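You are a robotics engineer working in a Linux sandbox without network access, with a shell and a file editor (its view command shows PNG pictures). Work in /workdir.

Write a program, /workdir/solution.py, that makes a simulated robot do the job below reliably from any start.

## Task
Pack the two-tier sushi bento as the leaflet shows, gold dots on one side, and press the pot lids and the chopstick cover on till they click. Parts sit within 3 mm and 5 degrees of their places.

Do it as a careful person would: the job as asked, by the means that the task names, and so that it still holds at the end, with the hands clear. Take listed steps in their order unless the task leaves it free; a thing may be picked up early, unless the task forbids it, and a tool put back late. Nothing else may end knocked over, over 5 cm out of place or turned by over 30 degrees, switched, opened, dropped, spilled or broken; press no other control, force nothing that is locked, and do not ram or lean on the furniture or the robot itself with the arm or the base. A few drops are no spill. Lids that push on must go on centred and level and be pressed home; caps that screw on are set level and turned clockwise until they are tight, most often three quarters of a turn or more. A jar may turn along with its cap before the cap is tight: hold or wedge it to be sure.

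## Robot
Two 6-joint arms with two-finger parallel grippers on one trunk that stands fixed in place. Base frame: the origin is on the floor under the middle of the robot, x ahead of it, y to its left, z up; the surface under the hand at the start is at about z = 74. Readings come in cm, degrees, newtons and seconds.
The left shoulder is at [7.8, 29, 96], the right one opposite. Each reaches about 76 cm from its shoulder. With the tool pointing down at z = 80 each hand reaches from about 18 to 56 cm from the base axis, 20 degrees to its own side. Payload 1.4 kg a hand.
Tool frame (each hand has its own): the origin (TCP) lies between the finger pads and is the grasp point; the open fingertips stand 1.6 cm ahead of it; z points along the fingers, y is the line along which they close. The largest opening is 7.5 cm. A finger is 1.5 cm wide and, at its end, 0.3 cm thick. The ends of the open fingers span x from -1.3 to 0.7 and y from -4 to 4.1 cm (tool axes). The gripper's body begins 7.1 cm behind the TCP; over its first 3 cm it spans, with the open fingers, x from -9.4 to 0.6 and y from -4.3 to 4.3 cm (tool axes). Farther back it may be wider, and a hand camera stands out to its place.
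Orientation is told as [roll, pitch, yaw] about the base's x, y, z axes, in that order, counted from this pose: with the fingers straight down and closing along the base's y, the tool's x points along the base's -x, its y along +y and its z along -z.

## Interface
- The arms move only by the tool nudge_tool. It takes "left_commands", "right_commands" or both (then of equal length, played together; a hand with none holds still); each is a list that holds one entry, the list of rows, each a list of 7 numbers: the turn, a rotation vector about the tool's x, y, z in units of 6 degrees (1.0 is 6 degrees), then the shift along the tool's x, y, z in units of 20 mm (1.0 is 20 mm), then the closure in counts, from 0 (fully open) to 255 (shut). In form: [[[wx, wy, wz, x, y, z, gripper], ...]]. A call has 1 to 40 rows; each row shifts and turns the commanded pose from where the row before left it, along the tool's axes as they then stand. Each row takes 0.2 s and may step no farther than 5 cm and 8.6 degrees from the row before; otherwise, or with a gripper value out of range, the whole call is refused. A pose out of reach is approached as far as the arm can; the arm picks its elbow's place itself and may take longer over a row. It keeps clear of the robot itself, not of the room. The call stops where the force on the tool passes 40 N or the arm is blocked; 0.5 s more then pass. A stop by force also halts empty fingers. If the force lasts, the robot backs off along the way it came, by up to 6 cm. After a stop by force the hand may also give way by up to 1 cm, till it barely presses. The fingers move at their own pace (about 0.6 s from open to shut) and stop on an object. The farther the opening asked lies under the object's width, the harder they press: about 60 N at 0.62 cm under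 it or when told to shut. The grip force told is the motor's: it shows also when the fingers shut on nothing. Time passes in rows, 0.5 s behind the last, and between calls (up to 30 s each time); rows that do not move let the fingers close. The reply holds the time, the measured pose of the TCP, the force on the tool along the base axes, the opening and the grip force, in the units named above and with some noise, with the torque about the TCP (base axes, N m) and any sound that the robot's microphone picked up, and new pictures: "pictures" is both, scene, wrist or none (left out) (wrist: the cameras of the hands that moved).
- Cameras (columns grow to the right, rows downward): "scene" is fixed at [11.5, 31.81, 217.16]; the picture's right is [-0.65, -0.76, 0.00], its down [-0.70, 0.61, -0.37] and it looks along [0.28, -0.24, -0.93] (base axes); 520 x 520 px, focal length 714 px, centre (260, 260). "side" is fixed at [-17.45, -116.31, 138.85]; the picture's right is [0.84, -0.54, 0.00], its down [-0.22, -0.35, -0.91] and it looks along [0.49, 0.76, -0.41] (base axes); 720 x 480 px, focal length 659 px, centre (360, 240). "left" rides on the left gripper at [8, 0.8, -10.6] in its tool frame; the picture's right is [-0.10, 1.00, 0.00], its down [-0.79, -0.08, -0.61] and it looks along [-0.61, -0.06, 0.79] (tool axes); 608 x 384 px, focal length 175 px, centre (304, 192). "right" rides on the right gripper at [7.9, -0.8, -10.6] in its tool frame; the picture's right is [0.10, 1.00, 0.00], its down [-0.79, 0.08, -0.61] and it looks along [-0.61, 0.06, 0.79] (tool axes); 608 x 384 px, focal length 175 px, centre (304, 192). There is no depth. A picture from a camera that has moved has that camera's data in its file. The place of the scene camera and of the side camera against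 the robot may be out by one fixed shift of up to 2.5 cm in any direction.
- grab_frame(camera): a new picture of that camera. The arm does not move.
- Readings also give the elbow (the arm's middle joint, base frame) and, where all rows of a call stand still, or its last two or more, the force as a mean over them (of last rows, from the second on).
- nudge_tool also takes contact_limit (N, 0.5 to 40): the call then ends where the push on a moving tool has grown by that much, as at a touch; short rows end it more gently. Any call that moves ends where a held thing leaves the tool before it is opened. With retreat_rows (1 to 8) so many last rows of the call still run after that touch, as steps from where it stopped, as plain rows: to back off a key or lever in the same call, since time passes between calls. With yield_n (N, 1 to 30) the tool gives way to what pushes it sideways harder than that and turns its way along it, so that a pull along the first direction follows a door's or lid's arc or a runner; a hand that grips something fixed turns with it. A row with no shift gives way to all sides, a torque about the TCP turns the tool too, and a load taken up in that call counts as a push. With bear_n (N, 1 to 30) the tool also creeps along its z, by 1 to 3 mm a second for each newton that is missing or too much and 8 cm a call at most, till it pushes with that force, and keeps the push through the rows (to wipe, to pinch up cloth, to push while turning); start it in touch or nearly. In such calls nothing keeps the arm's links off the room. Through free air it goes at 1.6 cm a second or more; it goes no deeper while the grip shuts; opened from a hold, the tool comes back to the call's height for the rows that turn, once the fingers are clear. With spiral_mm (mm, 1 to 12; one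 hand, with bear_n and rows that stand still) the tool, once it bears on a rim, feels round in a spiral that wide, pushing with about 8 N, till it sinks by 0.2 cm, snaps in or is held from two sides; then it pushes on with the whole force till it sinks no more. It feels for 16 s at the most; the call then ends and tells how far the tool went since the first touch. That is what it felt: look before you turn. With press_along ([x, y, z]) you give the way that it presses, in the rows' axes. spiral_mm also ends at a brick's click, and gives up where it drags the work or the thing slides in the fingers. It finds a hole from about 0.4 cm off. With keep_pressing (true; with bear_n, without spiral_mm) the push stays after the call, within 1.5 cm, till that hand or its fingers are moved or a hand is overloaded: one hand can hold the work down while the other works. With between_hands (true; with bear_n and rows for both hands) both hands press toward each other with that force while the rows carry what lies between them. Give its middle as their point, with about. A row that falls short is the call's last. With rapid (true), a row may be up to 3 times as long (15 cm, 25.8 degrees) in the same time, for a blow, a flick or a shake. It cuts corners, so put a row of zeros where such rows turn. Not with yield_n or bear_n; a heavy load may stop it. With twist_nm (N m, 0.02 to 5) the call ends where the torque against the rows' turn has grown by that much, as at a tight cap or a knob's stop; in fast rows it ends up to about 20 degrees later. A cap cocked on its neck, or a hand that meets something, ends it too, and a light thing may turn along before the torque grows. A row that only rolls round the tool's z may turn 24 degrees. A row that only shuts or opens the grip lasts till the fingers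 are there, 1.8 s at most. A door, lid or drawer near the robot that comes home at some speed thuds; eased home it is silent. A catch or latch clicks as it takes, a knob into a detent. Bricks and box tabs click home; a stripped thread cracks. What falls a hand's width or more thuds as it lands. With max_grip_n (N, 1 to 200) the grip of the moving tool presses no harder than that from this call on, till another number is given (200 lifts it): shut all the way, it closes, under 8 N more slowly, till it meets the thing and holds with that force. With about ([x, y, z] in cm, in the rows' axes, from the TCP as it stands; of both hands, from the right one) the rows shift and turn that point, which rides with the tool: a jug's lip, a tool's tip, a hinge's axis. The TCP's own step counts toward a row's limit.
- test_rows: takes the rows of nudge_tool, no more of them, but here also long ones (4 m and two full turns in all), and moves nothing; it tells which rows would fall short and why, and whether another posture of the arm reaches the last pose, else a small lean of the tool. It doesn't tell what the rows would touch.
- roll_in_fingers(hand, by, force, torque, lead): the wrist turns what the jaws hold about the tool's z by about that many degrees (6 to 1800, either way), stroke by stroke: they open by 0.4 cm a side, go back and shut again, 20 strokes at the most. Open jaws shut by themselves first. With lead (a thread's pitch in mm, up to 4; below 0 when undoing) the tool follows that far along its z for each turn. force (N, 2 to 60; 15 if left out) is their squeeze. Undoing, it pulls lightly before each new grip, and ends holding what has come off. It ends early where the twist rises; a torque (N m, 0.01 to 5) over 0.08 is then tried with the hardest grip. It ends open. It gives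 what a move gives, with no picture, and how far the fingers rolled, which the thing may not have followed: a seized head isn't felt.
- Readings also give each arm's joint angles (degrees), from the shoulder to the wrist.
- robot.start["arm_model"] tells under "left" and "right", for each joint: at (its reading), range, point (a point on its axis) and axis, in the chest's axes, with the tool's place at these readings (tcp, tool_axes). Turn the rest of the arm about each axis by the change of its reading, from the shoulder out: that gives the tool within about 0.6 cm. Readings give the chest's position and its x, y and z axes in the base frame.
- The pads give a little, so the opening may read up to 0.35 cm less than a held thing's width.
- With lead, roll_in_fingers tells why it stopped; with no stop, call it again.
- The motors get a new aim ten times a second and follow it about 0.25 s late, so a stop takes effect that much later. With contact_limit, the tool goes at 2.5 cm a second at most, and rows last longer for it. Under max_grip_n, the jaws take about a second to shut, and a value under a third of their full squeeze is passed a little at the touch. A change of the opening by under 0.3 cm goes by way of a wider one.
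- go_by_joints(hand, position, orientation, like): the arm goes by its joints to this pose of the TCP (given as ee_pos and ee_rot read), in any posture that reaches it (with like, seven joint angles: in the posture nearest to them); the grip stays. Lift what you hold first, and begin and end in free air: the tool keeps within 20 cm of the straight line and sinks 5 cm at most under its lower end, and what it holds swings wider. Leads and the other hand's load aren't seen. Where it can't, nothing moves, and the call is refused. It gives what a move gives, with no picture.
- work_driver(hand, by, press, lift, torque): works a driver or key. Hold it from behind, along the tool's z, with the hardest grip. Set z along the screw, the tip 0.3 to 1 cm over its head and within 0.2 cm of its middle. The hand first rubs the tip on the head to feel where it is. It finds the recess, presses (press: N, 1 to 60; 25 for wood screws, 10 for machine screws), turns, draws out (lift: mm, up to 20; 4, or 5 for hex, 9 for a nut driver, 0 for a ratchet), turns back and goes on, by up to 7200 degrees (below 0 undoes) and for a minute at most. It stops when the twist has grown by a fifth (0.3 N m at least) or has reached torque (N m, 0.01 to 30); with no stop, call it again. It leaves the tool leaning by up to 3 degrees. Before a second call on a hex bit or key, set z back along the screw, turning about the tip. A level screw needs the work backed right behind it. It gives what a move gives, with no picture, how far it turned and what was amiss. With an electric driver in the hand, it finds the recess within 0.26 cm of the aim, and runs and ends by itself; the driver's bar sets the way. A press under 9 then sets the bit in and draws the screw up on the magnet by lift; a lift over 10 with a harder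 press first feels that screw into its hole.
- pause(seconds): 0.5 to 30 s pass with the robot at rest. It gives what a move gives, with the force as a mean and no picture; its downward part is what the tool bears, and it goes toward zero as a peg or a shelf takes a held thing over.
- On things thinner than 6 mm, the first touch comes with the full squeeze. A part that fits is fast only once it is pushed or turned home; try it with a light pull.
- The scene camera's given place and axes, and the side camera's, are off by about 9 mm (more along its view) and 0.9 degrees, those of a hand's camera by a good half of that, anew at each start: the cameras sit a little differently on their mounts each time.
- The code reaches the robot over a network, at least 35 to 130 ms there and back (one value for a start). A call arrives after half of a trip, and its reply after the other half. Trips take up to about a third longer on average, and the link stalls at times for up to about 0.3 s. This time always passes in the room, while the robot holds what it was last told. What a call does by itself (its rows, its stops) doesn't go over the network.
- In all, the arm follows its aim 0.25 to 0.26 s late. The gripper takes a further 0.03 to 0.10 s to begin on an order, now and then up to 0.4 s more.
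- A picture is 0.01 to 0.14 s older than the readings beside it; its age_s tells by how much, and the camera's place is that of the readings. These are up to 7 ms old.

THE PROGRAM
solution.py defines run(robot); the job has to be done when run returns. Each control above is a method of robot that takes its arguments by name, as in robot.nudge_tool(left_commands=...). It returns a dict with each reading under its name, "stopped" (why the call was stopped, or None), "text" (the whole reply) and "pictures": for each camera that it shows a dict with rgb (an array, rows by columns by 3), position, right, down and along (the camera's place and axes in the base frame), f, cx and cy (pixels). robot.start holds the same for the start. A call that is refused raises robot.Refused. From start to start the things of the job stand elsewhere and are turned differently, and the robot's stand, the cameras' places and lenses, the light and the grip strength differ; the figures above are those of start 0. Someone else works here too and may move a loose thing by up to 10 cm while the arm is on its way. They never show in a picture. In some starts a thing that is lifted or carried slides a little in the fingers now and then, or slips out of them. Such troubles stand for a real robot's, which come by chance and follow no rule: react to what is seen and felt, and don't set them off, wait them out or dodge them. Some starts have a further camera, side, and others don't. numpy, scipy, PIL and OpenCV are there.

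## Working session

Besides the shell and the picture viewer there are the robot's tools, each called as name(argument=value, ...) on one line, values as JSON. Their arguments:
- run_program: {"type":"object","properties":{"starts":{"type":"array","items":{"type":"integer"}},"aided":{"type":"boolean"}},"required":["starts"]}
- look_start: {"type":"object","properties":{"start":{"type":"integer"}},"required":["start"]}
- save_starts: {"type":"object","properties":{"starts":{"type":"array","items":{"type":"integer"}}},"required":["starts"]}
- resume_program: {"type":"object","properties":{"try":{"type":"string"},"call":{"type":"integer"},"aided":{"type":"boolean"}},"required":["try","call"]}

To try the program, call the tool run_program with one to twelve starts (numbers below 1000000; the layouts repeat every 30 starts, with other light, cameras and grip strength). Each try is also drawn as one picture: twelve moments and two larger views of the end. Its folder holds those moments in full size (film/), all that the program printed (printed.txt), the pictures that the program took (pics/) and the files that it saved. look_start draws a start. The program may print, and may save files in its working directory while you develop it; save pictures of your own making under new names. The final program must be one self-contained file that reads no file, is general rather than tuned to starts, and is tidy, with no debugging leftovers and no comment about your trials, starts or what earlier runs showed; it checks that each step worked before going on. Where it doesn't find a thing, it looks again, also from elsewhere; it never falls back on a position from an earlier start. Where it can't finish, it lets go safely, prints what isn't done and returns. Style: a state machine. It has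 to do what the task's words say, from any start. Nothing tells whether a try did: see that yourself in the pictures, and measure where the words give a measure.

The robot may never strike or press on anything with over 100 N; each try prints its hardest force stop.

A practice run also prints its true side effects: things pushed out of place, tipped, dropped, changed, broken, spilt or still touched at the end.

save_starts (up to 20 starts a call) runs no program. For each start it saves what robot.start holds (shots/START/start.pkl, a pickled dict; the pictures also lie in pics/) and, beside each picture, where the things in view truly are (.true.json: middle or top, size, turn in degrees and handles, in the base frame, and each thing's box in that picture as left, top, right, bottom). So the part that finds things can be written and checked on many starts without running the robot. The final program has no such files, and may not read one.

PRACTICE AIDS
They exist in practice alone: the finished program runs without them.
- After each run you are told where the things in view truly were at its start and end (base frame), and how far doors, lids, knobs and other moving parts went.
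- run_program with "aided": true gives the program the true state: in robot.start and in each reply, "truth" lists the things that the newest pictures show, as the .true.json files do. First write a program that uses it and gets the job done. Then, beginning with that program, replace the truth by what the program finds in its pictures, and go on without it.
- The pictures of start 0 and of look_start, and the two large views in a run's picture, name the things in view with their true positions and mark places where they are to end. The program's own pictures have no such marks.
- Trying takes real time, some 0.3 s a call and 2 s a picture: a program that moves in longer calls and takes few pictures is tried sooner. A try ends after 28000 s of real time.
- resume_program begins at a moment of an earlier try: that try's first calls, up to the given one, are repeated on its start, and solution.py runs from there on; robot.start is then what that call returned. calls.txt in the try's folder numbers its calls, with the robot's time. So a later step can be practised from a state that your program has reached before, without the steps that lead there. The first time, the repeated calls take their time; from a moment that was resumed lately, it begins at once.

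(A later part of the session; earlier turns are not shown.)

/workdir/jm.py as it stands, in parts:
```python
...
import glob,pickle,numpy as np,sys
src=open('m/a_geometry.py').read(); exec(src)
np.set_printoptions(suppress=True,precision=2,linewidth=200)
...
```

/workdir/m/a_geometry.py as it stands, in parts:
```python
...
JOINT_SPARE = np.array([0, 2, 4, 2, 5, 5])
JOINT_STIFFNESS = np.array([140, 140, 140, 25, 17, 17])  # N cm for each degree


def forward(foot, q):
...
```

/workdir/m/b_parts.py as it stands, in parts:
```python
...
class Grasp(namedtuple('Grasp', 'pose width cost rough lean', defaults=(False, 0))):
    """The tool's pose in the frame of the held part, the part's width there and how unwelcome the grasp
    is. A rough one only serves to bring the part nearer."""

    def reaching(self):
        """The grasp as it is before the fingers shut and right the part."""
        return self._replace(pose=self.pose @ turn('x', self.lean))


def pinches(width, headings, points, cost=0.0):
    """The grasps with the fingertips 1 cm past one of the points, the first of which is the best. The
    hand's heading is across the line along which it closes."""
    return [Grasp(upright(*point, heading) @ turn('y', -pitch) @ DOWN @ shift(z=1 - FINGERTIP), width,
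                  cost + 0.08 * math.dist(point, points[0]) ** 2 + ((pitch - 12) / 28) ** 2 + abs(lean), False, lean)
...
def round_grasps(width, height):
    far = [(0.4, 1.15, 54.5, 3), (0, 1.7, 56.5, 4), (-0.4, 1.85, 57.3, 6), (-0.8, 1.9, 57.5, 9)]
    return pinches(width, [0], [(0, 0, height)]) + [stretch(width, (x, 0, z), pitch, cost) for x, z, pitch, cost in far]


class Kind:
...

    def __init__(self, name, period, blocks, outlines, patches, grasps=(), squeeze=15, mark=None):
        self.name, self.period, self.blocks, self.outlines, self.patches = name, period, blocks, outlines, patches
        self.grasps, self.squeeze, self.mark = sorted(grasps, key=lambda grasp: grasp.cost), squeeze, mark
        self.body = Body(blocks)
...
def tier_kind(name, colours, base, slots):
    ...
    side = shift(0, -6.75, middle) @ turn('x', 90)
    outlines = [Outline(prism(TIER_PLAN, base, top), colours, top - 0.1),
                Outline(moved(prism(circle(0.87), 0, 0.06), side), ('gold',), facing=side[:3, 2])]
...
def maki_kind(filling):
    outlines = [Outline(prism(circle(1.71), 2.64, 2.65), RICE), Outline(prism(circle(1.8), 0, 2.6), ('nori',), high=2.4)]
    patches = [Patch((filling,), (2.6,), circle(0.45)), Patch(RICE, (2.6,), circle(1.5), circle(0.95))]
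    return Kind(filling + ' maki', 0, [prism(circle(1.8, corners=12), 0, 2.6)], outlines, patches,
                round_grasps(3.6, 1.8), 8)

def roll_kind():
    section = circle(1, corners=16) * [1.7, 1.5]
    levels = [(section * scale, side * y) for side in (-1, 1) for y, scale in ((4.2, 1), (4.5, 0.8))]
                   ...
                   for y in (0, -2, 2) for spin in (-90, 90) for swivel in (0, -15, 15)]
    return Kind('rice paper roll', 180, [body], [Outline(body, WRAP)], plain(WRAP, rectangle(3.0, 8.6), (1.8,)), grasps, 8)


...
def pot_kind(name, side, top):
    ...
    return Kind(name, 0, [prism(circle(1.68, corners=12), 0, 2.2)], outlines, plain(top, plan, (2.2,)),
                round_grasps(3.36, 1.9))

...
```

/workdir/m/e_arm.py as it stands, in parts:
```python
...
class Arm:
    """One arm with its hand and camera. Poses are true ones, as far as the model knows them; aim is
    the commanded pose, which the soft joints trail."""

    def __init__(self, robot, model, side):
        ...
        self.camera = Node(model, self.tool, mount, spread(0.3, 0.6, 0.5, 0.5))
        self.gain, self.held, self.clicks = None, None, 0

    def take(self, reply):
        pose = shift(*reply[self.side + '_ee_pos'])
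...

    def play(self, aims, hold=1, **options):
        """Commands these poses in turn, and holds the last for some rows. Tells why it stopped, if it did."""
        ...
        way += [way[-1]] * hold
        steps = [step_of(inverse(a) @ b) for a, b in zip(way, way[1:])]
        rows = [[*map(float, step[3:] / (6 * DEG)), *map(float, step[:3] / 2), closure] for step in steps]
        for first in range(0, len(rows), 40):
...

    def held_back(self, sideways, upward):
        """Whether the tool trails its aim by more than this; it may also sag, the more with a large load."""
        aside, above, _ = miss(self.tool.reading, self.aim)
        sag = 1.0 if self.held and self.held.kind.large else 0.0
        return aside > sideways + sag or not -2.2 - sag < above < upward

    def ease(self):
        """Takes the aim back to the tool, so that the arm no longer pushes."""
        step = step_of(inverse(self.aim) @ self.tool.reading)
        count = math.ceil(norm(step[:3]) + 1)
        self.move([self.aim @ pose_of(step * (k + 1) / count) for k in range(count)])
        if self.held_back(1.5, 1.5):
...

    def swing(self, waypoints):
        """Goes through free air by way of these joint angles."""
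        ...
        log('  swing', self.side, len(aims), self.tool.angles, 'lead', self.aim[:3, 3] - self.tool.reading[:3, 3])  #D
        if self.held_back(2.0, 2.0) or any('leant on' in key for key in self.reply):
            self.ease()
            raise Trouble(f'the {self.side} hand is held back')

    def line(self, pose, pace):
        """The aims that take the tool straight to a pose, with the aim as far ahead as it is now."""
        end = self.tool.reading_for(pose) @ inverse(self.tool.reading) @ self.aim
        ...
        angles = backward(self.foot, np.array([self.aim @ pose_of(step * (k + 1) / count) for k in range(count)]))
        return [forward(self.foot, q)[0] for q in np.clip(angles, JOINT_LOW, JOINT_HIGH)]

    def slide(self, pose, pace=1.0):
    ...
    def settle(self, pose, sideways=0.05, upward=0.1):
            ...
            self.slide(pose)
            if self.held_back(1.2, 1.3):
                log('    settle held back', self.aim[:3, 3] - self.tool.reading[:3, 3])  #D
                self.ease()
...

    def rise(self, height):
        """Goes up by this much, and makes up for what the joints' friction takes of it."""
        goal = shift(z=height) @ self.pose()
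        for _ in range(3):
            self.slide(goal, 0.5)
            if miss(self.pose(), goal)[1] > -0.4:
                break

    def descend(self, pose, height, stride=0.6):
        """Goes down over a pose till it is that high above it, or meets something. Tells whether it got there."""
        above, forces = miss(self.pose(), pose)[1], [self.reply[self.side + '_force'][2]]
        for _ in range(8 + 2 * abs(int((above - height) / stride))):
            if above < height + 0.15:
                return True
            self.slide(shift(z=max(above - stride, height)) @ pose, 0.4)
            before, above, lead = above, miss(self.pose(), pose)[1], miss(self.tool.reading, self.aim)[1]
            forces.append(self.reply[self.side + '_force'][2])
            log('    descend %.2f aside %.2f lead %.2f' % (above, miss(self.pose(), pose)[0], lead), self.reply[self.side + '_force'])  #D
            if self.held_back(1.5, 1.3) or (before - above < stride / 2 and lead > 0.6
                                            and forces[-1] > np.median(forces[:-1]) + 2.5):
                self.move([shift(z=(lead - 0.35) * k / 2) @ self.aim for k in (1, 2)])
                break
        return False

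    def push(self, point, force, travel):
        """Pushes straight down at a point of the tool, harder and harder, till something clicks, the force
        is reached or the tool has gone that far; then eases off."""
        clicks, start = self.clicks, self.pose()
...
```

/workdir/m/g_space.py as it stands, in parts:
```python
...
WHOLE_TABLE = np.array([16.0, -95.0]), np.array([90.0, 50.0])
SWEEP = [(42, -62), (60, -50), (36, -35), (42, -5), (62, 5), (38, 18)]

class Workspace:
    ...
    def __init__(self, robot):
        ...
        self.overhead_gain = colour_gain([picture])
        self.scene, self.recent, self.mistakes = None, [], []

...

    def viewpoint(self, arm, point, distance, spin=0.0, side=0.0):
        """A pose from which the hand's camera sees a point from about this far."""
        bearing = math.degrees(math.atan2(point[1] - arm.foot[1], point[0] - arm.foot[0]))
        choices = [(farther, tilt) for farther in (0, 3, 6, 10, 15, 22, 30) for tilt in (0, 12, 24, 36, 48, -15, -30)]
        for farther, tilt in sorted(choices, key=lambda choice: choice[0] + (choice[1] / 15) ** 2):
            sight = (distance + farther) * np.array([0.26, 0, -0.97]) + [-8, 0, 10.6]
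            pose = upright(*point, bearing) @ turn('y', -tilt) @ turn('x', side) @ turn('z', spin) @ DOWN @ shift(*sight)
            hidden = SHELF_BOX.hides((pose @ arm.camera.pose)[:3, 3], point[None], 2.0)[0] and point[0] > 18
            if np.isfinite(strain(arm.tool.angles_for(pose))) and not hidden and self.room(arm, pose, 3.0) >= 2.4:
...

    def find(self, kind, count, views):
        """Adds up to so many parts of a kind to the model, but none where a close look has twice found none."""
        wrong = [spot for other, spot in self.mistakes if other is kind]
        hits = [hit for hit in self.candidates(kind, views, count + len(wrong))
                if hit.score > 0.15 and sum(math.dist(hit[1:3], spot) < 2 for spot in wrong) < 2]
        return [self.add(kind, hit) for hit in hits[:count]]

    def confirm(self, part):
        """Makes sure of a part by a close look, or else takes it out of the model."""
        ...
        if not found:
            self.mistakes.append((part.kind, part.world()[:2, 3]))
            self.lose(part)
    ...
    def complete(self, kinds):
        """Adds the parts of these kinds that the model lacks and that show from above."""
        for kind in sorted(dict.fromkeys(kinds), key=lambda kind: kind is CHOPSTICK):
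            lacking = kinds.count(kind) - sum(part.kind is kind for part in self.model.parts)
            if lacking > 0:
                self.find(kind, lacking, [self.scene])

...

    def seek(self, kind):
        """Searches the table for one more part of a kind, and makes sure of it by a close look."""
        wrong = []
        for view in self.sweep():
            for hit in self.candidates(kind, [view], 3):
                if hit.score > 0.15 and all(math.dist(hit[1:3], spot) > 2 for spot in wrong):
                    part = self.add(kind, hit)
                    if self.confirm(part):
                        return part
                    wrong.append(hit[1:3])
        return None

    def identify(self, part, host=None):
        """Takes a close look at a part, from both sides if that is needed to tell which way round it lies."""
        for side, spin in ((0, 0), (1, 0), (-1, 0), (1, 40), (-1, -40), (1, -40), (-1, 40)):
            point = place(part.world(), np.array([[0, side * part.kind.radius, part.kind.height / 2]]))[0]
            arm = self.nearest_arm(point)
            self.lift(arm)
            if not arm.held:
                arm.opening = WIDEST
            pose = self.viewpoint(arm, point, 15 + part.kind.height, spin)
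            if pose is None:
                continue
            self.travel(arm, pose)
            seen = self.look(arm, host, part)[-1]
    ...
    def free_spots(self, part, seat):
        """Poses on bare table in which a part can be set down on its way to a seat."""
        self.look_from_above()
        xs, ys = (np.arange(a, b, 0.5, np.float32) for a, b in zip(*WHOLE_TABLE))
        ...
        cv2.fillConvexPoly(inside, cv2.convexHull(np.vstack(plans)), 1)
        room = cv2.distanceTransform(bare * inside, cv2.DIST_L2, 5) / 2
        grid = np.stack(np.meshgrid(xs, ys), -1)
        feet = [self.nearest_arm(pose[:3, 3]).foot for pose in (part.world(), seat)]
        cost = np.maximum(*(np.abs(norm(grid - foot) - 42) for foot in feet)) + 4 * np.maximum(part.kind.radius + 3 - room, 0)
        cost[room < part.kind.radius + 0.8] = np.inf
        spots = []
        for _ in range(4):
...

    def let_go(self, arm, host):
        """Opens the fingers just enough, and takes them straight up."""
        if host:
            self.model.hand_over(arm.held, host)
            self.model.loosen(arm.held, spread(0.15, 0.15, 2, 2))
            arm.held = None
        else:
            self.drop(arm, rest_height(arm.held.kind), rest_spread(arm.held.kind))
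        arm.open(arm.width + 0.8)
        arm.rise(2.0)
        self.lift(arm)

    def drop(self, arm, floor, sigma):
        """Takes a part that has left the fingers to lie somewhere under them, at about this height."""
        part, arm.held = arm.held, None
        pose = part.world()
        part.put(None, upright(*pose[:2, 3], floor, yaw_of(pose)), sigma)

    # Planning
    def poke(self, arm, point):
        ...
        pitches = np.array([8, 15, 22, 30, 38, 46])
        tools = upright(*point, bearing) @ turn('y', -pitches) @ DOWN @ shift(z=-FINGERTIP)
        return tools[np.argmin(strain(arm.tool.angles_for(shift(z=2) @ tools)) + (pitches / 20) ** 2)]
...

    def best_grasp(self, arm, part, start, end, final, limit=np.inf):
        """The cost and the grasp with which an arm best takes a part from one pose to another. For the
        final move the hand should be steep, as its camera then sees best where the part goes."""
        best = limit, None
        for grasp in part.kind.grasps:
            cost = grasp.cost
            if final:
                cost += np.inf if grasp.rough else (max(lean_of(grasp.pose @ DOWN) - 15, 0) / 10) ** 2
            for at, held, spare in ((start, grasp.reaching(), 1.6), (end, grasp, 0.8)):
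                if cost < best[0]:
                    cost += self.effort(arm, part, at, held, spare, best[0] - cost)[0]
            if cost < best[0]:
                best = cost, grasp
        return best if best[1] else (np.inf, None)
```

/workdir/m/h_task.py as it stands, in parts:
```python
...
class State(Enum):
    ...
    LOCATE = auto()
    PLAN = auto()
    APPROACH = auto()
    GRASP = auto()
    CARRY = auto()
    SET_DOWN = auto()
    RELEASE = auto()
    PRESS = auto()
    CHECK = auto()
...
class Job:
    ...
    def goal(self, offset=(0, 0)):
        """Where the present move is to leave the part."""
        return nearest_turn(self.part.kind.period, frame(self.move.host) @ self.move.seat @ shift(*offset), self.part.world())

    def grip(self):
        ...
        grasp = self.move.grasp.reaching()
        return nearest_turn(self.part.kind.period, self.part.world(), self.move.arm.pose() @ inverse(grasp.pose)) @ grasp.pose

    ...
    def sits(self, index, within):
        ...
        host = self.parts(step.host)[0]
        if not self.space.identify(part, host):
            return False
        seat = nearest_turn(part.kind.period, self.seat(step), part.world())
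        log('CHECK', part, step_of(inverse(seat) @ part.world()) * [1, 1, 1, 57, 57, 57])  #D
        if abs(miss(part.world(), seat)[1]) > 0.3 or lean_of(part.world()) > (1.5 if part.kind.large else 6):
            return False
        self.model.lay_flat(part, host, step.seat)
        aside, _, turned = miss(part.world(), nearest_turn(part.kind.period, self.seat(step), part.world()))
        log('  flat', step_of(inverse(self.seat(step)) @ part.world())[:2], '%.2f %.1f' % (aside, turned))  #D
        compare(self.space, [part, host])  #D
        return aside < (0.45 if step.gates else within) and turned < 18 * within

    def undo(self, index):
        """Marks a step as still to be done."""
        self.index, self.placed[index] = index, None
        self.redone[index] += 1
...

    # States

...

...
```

View /workdir/v/a.png

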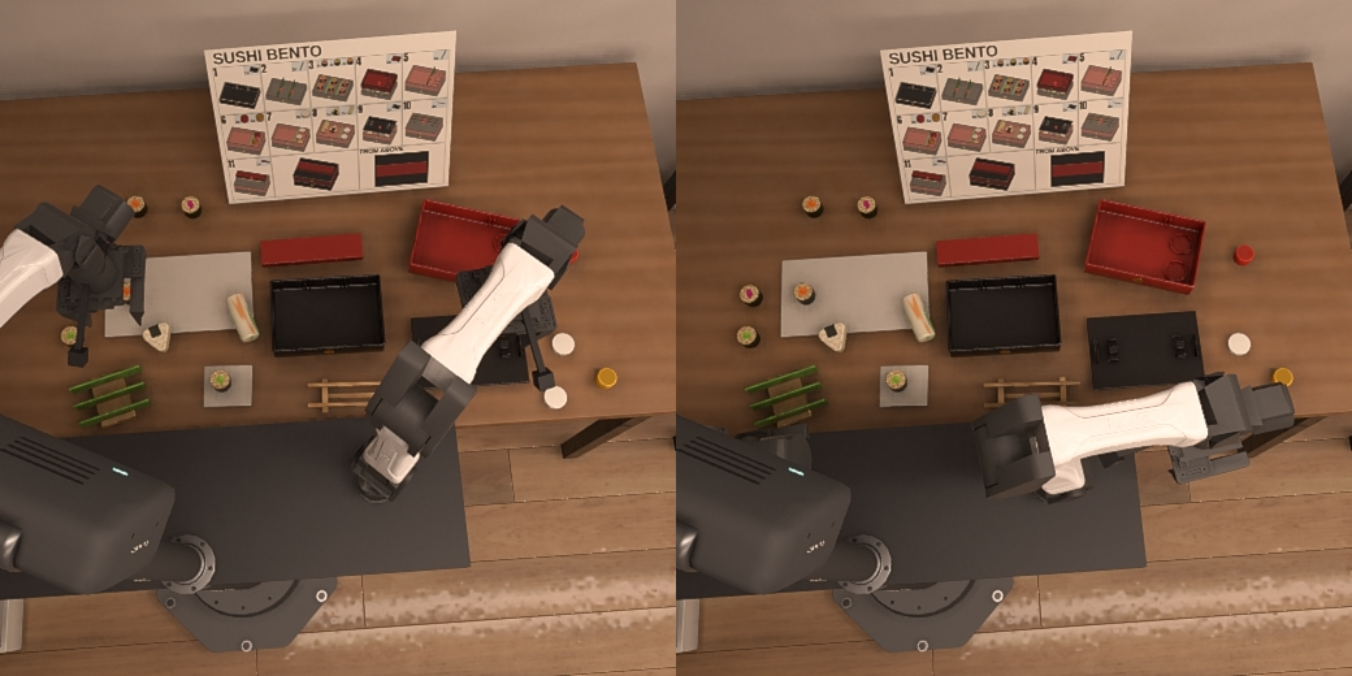

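```bash
cd /workdir && cat > e1.py <<'EOF'
from ed import *
# ---- parts
sub('b_parts', "outlines = [Outline(prism(TIER_PLAN, base, top), colours, top - 0.1),",
 "outlines = [Outline(prism(rounded(rectangle(19.7, 13.2), 0.1, 8), base, top - 0.08), colours, top - 0.15),",
 "prism(circle(1.71), 2.64, 2.65)", "prism(circle(1.7), 2.64, 2.65)",
 "circle(1, corners=16) * [1.7, 1.5]", "circle(1, corners=16) * [1.68, 1.48]",
 '''    is. A rough one only serves to bring the part nearer."""
''','''    is. A rough one only serves to bring the part nearer; with no width, the shut fingers drag it by its top."""
''',
 '''        return self._replace(pose=self.pose @ turn('x', self.lean))
''','''        return self._replace(pose=self.pose @ turn('x', self.lean))

    def basis(self, part):
        """The pose of a part that the grasp goes by: a rough one takes a leaning part as if it stood level."""
        pose, half = part.world(), part.kind.height / 2
        return upright(*(pose @ shift(z=half))[:3, 3], yaw_of(pose)) @ shift(z=-half) if self.rough else pose
''',
 '''    far = [(0.4, 1.15, 54.5, 3), (0, 1.7, 56.5, 4), (-0.4, 1.85, 57.3, 6), (-0.8, 1.9, 57.5, 9)]
    return pinches(width, [0], [(0, 0, height)]) + [stretch(width, (x, 0, z), pitch, cost) for x, z, pitch, cost in far]
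''','''    far = [(0.5, 1.15, 52, 3), (0.4, 1.6, 55, 4)]
    return pinches(width, [0], [(0, 0, height)]) + [stretch(width, (x, 0, z), pitch, cost) for x, z, pitch, cost in far]


def drags(height, spots):
    """The ways to lay the fingertips on a part, so far beyond its middle; the first spot is the best."""
    return [stretch(0, (x, 0, height + 0.25), pitch, spots[0] - x + pitch / 10, spin)
            for x in spots for pitch in range(52, 77, 4) for spin in (-90, 90)]
''',
 "grasps=(), squeeze=15, mark=None):", "grasps=(), squeeze=15, mark=None, drags=()):",
 "self.grasps, self.squeeze, self.mark = sorted(grasps, key=lambda grasp: grasp.cost), squeeze, mark",
 "self.grasps, self.drags = (sorted(ways, key=lambda grasp: grasp.cost) for ways in (grasps, drags))\n        self.squeeze, self.mark = squeeze, mark",
 "round_grasps(3.6, 1.8), 8)", "round_grasps(3.6, 1.8), 8, drags=drags(2.6, (1.3, 0.9, 0.5)))",
 "round_grasps(3.36, 1.9))", "round_grasps(3.36, 1.9), drags=drags(2.2, (2.2,)))",
 "[Outline(body, WRAP)], plain(WRAP, rectangle(3.0, 8.6), (1.8,)), grasps, 8)", "[Outline(body, WRAP)], plain(WRAP, rectangle(3.0, 8.6), (1.8,)),\n                grasps, 8, drags=drags(3.0, (1.5, 0.8)))",
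)
sub('a_geometry', "JOINT_STIFFNESS = np.array([140, 140, 140, 25, 17, 17])  # N cm for each degree\n",
 "JOINT_STIFFNESS = np.array([140, 140, 140, 25, 17, 17])  # N cm for each degree\nJOINT_FRICTION = np.array([0, 0.4, 0.2, 0.25, 0.15, 0.1])  # degrees by which a moving joint trails\n")
# ---- arm
sub('e_arm', '''    the commanded pose, which the soft joints trail."""
''','''    the commanded pose, which the soft joints trail: by sag in free air, and by their friction."""
''',
 "        self.gain, self.held, self.clicks = None, None, 0\n", "        self.gain, self.held, self.clicks = None, None, 0\n        self.sag, self.friction = np.zeros(6), np.zeros(6)\n",
 "        steps = [step_of(inverse(a) @ b) for a, b in zip(way, way[1:])]\n        rows",
 "        for change in np.diff(backward(self.foot, np.array(way)), axis=0):\n            self.friction = np.clip(self.friction + change, -JOINT_FRICTION, JOINT_FRICTION)\n        steps = [step_of(inverse(a) @ b) for a, b in zip(way, way[1:])]\n        rows")
between('e_arm', "    def held_back(", "    def swing(", '''    def is_free(self):
        """Notes that the hand touches nothing, so that its sag is known."""
        self.sag = backward(self.foot, self.aim) - self.tool.angles - self.friction

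    def held_off(self):
        """How far the tool is held off the pose that it would take in free air: sideways and upward."""
        return miss(self.tool.reading, forward(self.foot, backward(self.foot, self.aim) - self.sag - self.friction)[0])[:2]

    def ease(self):
        """Takes the aim back, so that the arm no longer pushes."""
        step = step_of(inverse(self.aim) @ forward(self.foot, np.clip(self.tool.angles + self.sag, JOINT_LOW, JOINT_HIGH))[0])
        count = math.ceil(norm(step[:3]) + 1)
        self.move([self.aim @ pose_of(step * (k + 1) / count) for k in range(count)])
        self.friction = np.zeros(6)

''')
sub('e_arm', '''        if self.held_back(2.0, 2.0) or any('leant on' in key for key in self.reply):
            self.ease()
            raise Trouble(f'the {self.side} hand is held back')
''','''        aside, above, _ = miss(self.tool.reading, self.aim)
        load = 1.0 if self.held and self.held.kind.large else 0.0
        if aside > 2 + load or not -2.2 - load < above < 2 or any('leant on' in key for key in self.reply):
            self.ease()
            if norm(miss(self.tool.reading, self.aim)[:2]) > 2:
                self.aim = self.tool.reading
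            raise Trouble(f'the {self.side} hand is held back')
        self.is_free()
''',
 '''with the aim as far ahead as it is now."""''','''with the aim as far ahead as it is now;
        joints that turn back first have their friction taken up."""''',
 '''        return [forward(self.foot, q)[0] for q in np.clip(angles, JOINT_LOW, JOINT_HIGH)]
''','''        change = angles[-1] - backward(self.foot, self.aim)
        angles += (np.abs(change) > 0.25) * (JOINT_FRICTION * np.sign(change) - self.friction)
        return [forward(self.foot, q)[0] for q in np.clip(angles, JOINT_LOW, JOINT_HIGH)]
''',
 "            if self.held_back(1.2, 1.3):\n", "            if norm(self.held_off()) > 1.2:\n")
between('e_arm', "    def rise(", "    def push(", '''    def rise(self, height):
        """Goes straight up by this much."""
        start = self.pose()
        for goal in (0.8, height, height):
            if miss(self.pose(), start)[1] < goal - 0.4:
                self.slide(shift(z=goal) @ start, 0.5)
                log('    rise', (self.pose() - start)[:3, 3])  #D

    def descend(self, pose, height, stride=0.6):
        """Goes down over a pose till it is that high above it, or meets something. Tells whether it got there."""
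        above, forces = miss(self.pose(), pose)[1], [self.reply[self.side + '_force'][2]]
        for _ in range(8 + 2 * abs(int((above - height) / stride))):
            if above < height + 0.15:
                return True
            goal = max(above - stride, height)
            self.slide(shift(z=goal) @ pose, 0.4)
            before, above, (aside, held) = above, miss(self.pose(), pose)[1], self.held_off()
            forces.append(self.reply[self.side + '_force'][2])
            log('    descend %.2f aside %.2f held %.2f %.2f' % (above, miss(self.pose(), pose)[0], aside, held), self.reply[self.side + '_force'])  #D
            if max(aside, held) > 1.4 or (before - above < stride / 2 and held > 0.7 and forces[-1] > np.median(forces[:-1]) + 2.5):
                break
            if above < goal + 0.05 and math.hypot(aside, held) < 0.4:
                self.is_free()
        self.ease()
        return False

''')
# ---- space
sub('g_space', "SWEEP = [(42, -62), (60, -50), (36, -35), (42, -5), (62, 5), (38, 18)]",
 "SWEEP = [(26, -65), (44, -66), (60, -55), (28, -35), (48, -25), (28, -5), (46, 0), (64, 5), (28, 20), (48, 22)]",
 "self.scene, self.recent, self.mistakes = None, [], []", "self.scene, self.recent, self.mistakes, self.spots = None, [], [], []",
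 '''    def viewpoint(self, arm, point, distance, spin=0.0, side=0.0):
        """A pose from which the hand's camera sees a point from about this far."""
        bearing = math.degrees(math.atan2(point[1] - arm.foot[1], point[0] - arm.foot[0]))
        choices = [(farther, tilt) for farther in (0, 3, 6, 10, 15, 22, 30) for tilt in (0, 12, 24, 36, 48, -15, -30)]
        for farther, tilt in sorted(choices, key=lambda choice: choice[0] + (choice[1] / 15) ** 2):
            sight = (distance + farther) * np.array([0.26, 0, -0.97]) + [-8, 0, 10.6]
            pose = upright(*point, bearing) @ turn('y', -tilt) @ turn('x', side) @ turn('z', spin) @ DOWN @ shift(*sight)
''','''    def viewpoint(self, arm, point, distance, spin=0.0, side=0.0, heading=None):
        """A pose from which the hand's camera sees a point from about this far; with a heading, from straight above."""
        bearing, best = (arm.bearing(point), 0) if heading is None else (heading, -15)
        choices = [(farther, tilt) for farther in (0, 3, 6, 10, 15, 22, 30) for tilt in (0, 12, 24, 36, 48, -8, -15, -30)]
        for farther, tilt in sorted(choices, key=lambda choice: choice[0] + ((choice[1] - best) / 15) ** 2):
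            sight = (distance + farther) * np.array([0.26, 0, -0.97]) + [-8, 0, 10.6]
            pose = upright(*point, bearing) @ turn('y', -tilt) @ turn('x', side) @ turn('z', spin) @ DOWN @ shift(*sight)
''',
 '''        bearing = math.degrees(math.atan2(point[1] - arm.foot[1], point[0] - arm.foot[0]))
        pitches''','''        pitches''', "tools = upright(*point, bearing) @ turn('y', -pitches)", "tools = upright(*point, arm.bearing(point)) @ turn('y', -pitches)",
 "self.mistakes.append((part.kind, part.world()[:2, 3]))", "self.mistakes.append(part.kind)",
 '''that the model lacks and that show from above."""''','''that the model lacks and that show from above, unless that view has misled twice."""''',
 "            if lacking > 0:\n", "            if lacking > 0 and self.mistakes.count(kind) < 2:\n")
sub('e_arm', "    def play(self", '''    def bearing(self, point):
        return math.degrees(math.atan2(point[1] - self.foot[1], point[0] - self.foot[0]))

    def play(self''')
between('g_space', "    def find(", "    def confirm(", '''    def find(self, kind, count, views):
        """Adds up to so many parts of a kind to the model."""
        return [self.add(kind, hit) for hit in self.candidates(kind, views, count) if hit.score > 0.15]

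''')
between('g_space', "    def seek(", "    def identify(", '''    def seek(self, kind):
        """Searches the table for one more part of a kind, and makes sure of it by a close look."""
        hits, wrong = [hit for view in self.sweep() for hit in self.candidates(kind, [view], 2)], []
        for hit in sorted(hits, reverse=True):
            if hit.score > 0.15 and len(wrong) < 6 and all(math.dist(hit[1:3], spot) > 2 for spot in wrong):
                part = self.add(kind, hit)
                if self.confirm(part):
                    return part
                wrong.append(hit[1:3])
        return None

    def oversee(self, part, host):
        """Looks into a tier from over its middle, so that its whole rim shows, and tells whether a part is seen in it."""
        point = (host.world() @ shift(z=host.kind.height))[:3, 3]
        arm = self.nearest_arm(point)
        self.lift(arm)
        arm.opening = WIDEST
        pose = self.viewpoint(arm, point, 17, heading=wrap(yaw_of(host.world()) + 90, 180))
        if pose is None:
            return self.identify(part, host)
        self.travel(arm, pose)
        return self.look(arm, host, part)[1] or self.identify(part, host)

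''')
sub('g_space', '''        cost[room < part.kind.radius + 0.8] = np.inf
''','''        back = (feet[0] - grid) / norm(feet[0] - grid)[..., None]
        for behind in (12, 16):
            cost += 3 * np.maximum(4 - sample(clear, (grid + behind * back - WHOLE_TABLE[0]) * 2), 0)
        for spot in self.spots:
            cost[norm(grid - spot) < 4] += 30
        cost[room < part.kind.radius + 0.8] = np.inf
''',
 '''        room = cv2.distanceTransform(bare * inside, cv2.DIST_L2, 5) / 2
''','''        room, clear = (cv2.distanceTransform(area, cv2.DIST_L2, 5) / 2 for area in (bare * inside, bare))
''',
 '''on its way to a seat."""
        self.look_from_above()''','''on its way to a seat, if possible
        with bare table behind them for a low hand, and away from the spots that have given trouble."""
        self.look_from_above()''')
between('g_space', "    def let_go(", "    def drop(", '''    def let_go(self, arm, host):
        """Opens the fingers as far as there is room, and takes them straight up."""
        part = arm.held
        arm.ease()
        if host:
            self.model.hand_over(part, host)
            self.model.loosen(part, spread(0.15, 0.1, 1.5, 2))
            arm.held = None
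        else:
            self.drop(arm, rest_height(part.kind), rest_spread(part.kind))
        for opening in np.minimum(arm.width + np.array([2.0, 1.6, 1.2, 0.8]), WIDEST):
            if self.gaps(hand_body(round(opening, 1)), arm.pose(), 0.5, (part,))[0].min() > 0.35:
                break
        arm.open(opening)
        arm.rise(2.0)
        self.lift(arm)

''')
between('g_space', "    def best_grasp(", None, '''    def best_grasp(self, arm, part, start, end, final, limit=np.inf):
        """The cost and the grasp with which an arm best takes a part from one pose, or from where it lies, to
        another. For the final move the hand should be steep, as its camera then sees best where the part goes."""
        best = limit, None
        for grasp in part.kind.grasps:
            cost = grasp.cost
            if final:
                cost += np.inf if grasp.rough else (max(lean_of(grasp.pose @ DOWN) - 15, 0) / 10) ** 2
            for at, held, spare in ((grasp.basis(part) if start is None else start, grasp.reaching(), 1.6), (end, grasp, 0.8)):
                if cost < best[0]:
                    cost += self.effort(arm, part, at, held, spare, best[0] - cost)[0]
            if cost < best[0]:
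                best = cost, grasp
        return best if best[1] else (np.inf, None)

    def drag_pose(self, arm, part):
        """The tool's pose with its shut fingers on a far part."""
        for drag in part.kind.drags:
            place = drag.basis(part)[:3, 3]
            tool = self.effort(arm, part, upright(*place, arm.bearing(place)), drag, 0)[1]
            if tool is not None:
                return tool
        raise Trouble(f'the {part} is out of reach')
''')
sub('g_space', "            place = drag.basis(part)[:3, 3]\n            tool = self.effort(arm, part, upright(*place, arm.bearing(place)), drag, 0)[1]", "            point = drag.basis(part)[:3, 3]\n            tool = self.effort(arm, part, upright(*point, arm.bearing(point)), drag, 0)[1]")
# ---- task
sub('h_task', "    PLAN = auto()\n", "    PLAN = auto()\n    DRAW_NEARER = auto()\n", "    SET_DOWN = auto()\n", "    SET_DOWN = auto()\n    LAY_ASIDE = auto()\n",
 '''        return nearest_turn(self.part.kind.period, self.part.world(), self.move''','''        return nearest_turn(self.part.kind.period, grasp.basis(self.part), self.move''',
 "        if not self.space.identify(part, host):\n            return False\n", "        if not (self.space.oversee if host.kind.mark and not part.kind.large else self.space.identify)(part, host):\n            return False\n",
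 '''        if abs(miss(part.world(), seat)[1]) > 0.3 or lean_of(part.world()) > (1.5 if part.kind.large else 6):
''','''        above, lean = (0.3, 1.5) if part.kind.large else (0.8, 12) if part.kind is DIVIDER else (0.35, 6)
        if abs(miss(part.world(), seat)[1]) > above or lean_of(part.world()) > lean:
''',
 "return aside < (0.45 if step.gates else within) and", "return aside < (0.6 if part.kind is DIVIDER else 0.45 if step.gates else within) and",
 "space.best_grasp(arm, part, part.world(), seat, True)", "space.best_grasp(arm, part, None, seat, True)",
 "space.best_grasp(arm, part, part.world(), spot, False,", "space.best_grasp(arm, part, None, spot, False,",
 '''        if self.move.grasp is None:
            raise Trouble(f'the {part} is out of reach')
''','''        if self.move.grasp is None:
            return State.DRAW_NEARER
''',
 '''    def approach(self):''','''    def draw_nearer(self):
        """Drags a part that no grasp reaches a little toward the arm, with the shut fingers on its top."""
        space, part = self.space, self.part
        arm, before = space.nearest_arm(part.world()[:3, 3]), part.world()
        tool = space.drag_pose(arm, part)
        log('drag', arm.tool.angles_for(tool), step_of(inverse(part.world()) @ tool @ shift(z=FINGERTIP))[:3])  #D
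        space.lift(arm)
        arm.shut(20)
        space.travel(arm, shift(z=3.5) @ tool)
        for height in (1.5, -1.0):
            space.look(arm, part)
            tool = space.drag_pose(arm, part)
            arm.settle(shift(z=miss(arm.pose(), tool)[1]) @ tool, 0.2, 0.5)
            arm.descend(tool, height, 0.4)
        way = np.subtract(arm.foot, tool[:2, 3]) / math.dist(arm.foot, tool[:2, 3])
        for stride in (0, 0.6, 0.6, 0.6):
            arm.slide(shift(*way * stride, arm.held_off()[1] - 0.6) @ arm.pose(), 0.3)
            log('  dragged', arm.pose()[:3, 3], arm.held_off(), arm.reply[arm.side + '_force'])  #D
            compare(space, [part])  #D
        arm.ease()
        arm.rise(2.5)
        part.put(None, shift(*way * 1.5) @ part.world(), rest_spread(part.kind) + spread(0.3, 0, 0, 5))
        if not space.confirm(part) or miss(part.world(), before)[0] < 0.6:
            raise Trouble(f'the {part} does not come nearer')
        return State.PLAN

    def approach(self):''',
 "planned = space.effort(arm, part, part.world(), grasp.reaching(), 1.6)[1]", "planned = space.effort(arm, part, grasp.basis(part), grasp.reaching(), 1.6)[1]",
 '''[1, 1, 1, 57, 57, 57])  #D
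        return State.CARRY
''','''[1, 1, 1, 57, 57, 57])  #D
        return State.CARRY if self.move.host else State.LAY_ASIDE

    def lower_at(self, tool):
        """Sets the held part down on the table with the tool at this pose; tells whether its way was free."""
        space, arm = self.space, self.move.arm
        space.travel(arm, space.hover(arm, tool, 2))
        arm.settle(shift(z=miss(arm.pose(), tool)[1]) @ tool, 0.2, 0.5)
        arm.descend(tool, -1.5, 0.5)
        if not self.holding():
            raise Trouble(f'the {self.part} is not in the hand')
        return miss(arm.pose(), tool)[1] < 1.0

    def lay_aside(self):
        """Sets the part down on the free spot."""
        space, part, (_, arm, grasp, _, spot) = self.space, self.part, self.move
        tool = space.effort(arm, part, spot, grasp, 0.8)[1]
        if tool is None or not self.lower_at(tool):
            space.spots.append(spot[:2, 3])
            raise Trouble(f'the {part} meets something on its way down')
        space.let_go(arm, None)
        return State.LOCATE
''',
 "space.effort(arm, part, frame(host) @ seat, grasp._replace", "space.effort(arm, part, host.world() @ seat, grasp._replace",
 "space.effort(arm, part, frame(host) @ seat, grasp, 0.8)", "space.effort(arm, part, host.world() @ seat, grasp, 0.8)",
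 "frame(self.move.host) @ self.move.seat @ shift(*offset)", "self.seat(self.step) @ shift(*offset)",
 "        if self.move.host and seen[1] is False:", "        if seen[1] is False:")
between('h_task', "        if host and self.step.gates:", "    def press(", '''        if self.step.gates:
            for gate in self.step.gates:
                offset = self.enter(gate, offset)
            return State.RELEASE
        if self.align(offset, 0.35, 0.1):
            arm.descend(self.goal() @ inverse(part.pose), -1.0, 0.4)
        height = self.watch()[1]
        log('  seated?', step_of(inverse(self.goal()) @ part.world()) * [1, 1, 1, 57, 57, 57])  #D
        if height > 0.45:
            raise Trouble(f'the {part} meets something on its way down')
        self.model.lay_flat(part, host, seat)
        for _ in range(3):
            aside, _, turned = miss(part.world(), self.goal())
            log('  shove %.2f %.1f' % (aside, turned))  #D
            if aside < 0.1 and turned < 2:
                break
            arm.settle(shift(z=0.05) @ self.goal() @ inverse(part.pose), 0.06, 0.1)
            self.watch()
        return State.RELEASE

    def release(self):
        arm = self.move.arm
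        self.space.let_go(arm, self.move.host)
        return State.PRESS if self.step.push and arm.clicks == self.clicks else State.CHECK

''')
sub('h_task', "            self.uncovered.append(self.index)\n", "            self.uncovered += [] if self.step.gates else [self.index]\n",
 "well = len(self.placed[index].family()) > 1 or self.sits(index, 0.27)", "well = self.sits(index, 0.27)",
 "        if arm and arm.held and (self.part.kind.large or len(self.troubles[self.index]) % 3 == 0 and self.part.kind is not DIVIDER):",
 "        again = len(self.troubles[self.index]) % 3 == 0 and self.part.kind is not DIVIDER\n        if arm and arm.held and (self.part.kind.large or again or not self.move.host):",
 "            if self.move.host and not space.identify(self.move.host):", "            if not space.identify(self.move.host):")
between('h_task', "        space, arm = self.space, self.move.arm\n        space.travel(arm, space.hover(arm, self.origin, 2))", "        return State.FINISH if self.given_up() else State.LOCATE", '''        self.lower_at(self.origin)
        self.space.let_go(self.move.arm, None)
''')
EOF
PYTHONPATH=. python3 e1.py && cat x_last.py x_skip.py && tail -12 m/h_task.py && python3 build.py x_short.py && python3 -c "import solution"
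```

```text
def hook(job, state):
    if state.name == 'CHOOSE' and not any(job.placed):
        for i in list(range(8)) + list(range(9, 16)): job.placed[i] = True
    return state
PATIENCE = 3


def hook(job, state):
    if state.name == 'CHOOSE' and not any(job.placed):
        for i in range(8): job.placed[i] = True
    if state.name == 'FINISH' and not all(job.placed) and not any(a.held for a in job.space.arms) and not job.step.kind.large:
        log('SKIP', job.step.kind.name); job.placed[job.index] = job.part or True
        return State.CHOOSE
    return state
    def finish(self):
        """Takes the hands clear; what one still holds is first lowered till it rests."""
        for arm in self.space.arms:
            if arm.held:
                arm.descend(arm.pose(), TABLE - arm.held.world()[2, 3] - 0.5)
                self.space.let_go(arm, None)
            self.space.park(arm)
        return State.DONE


def run(robot):
    Job(robot).run(State.SURVEY)
2346 lines
```

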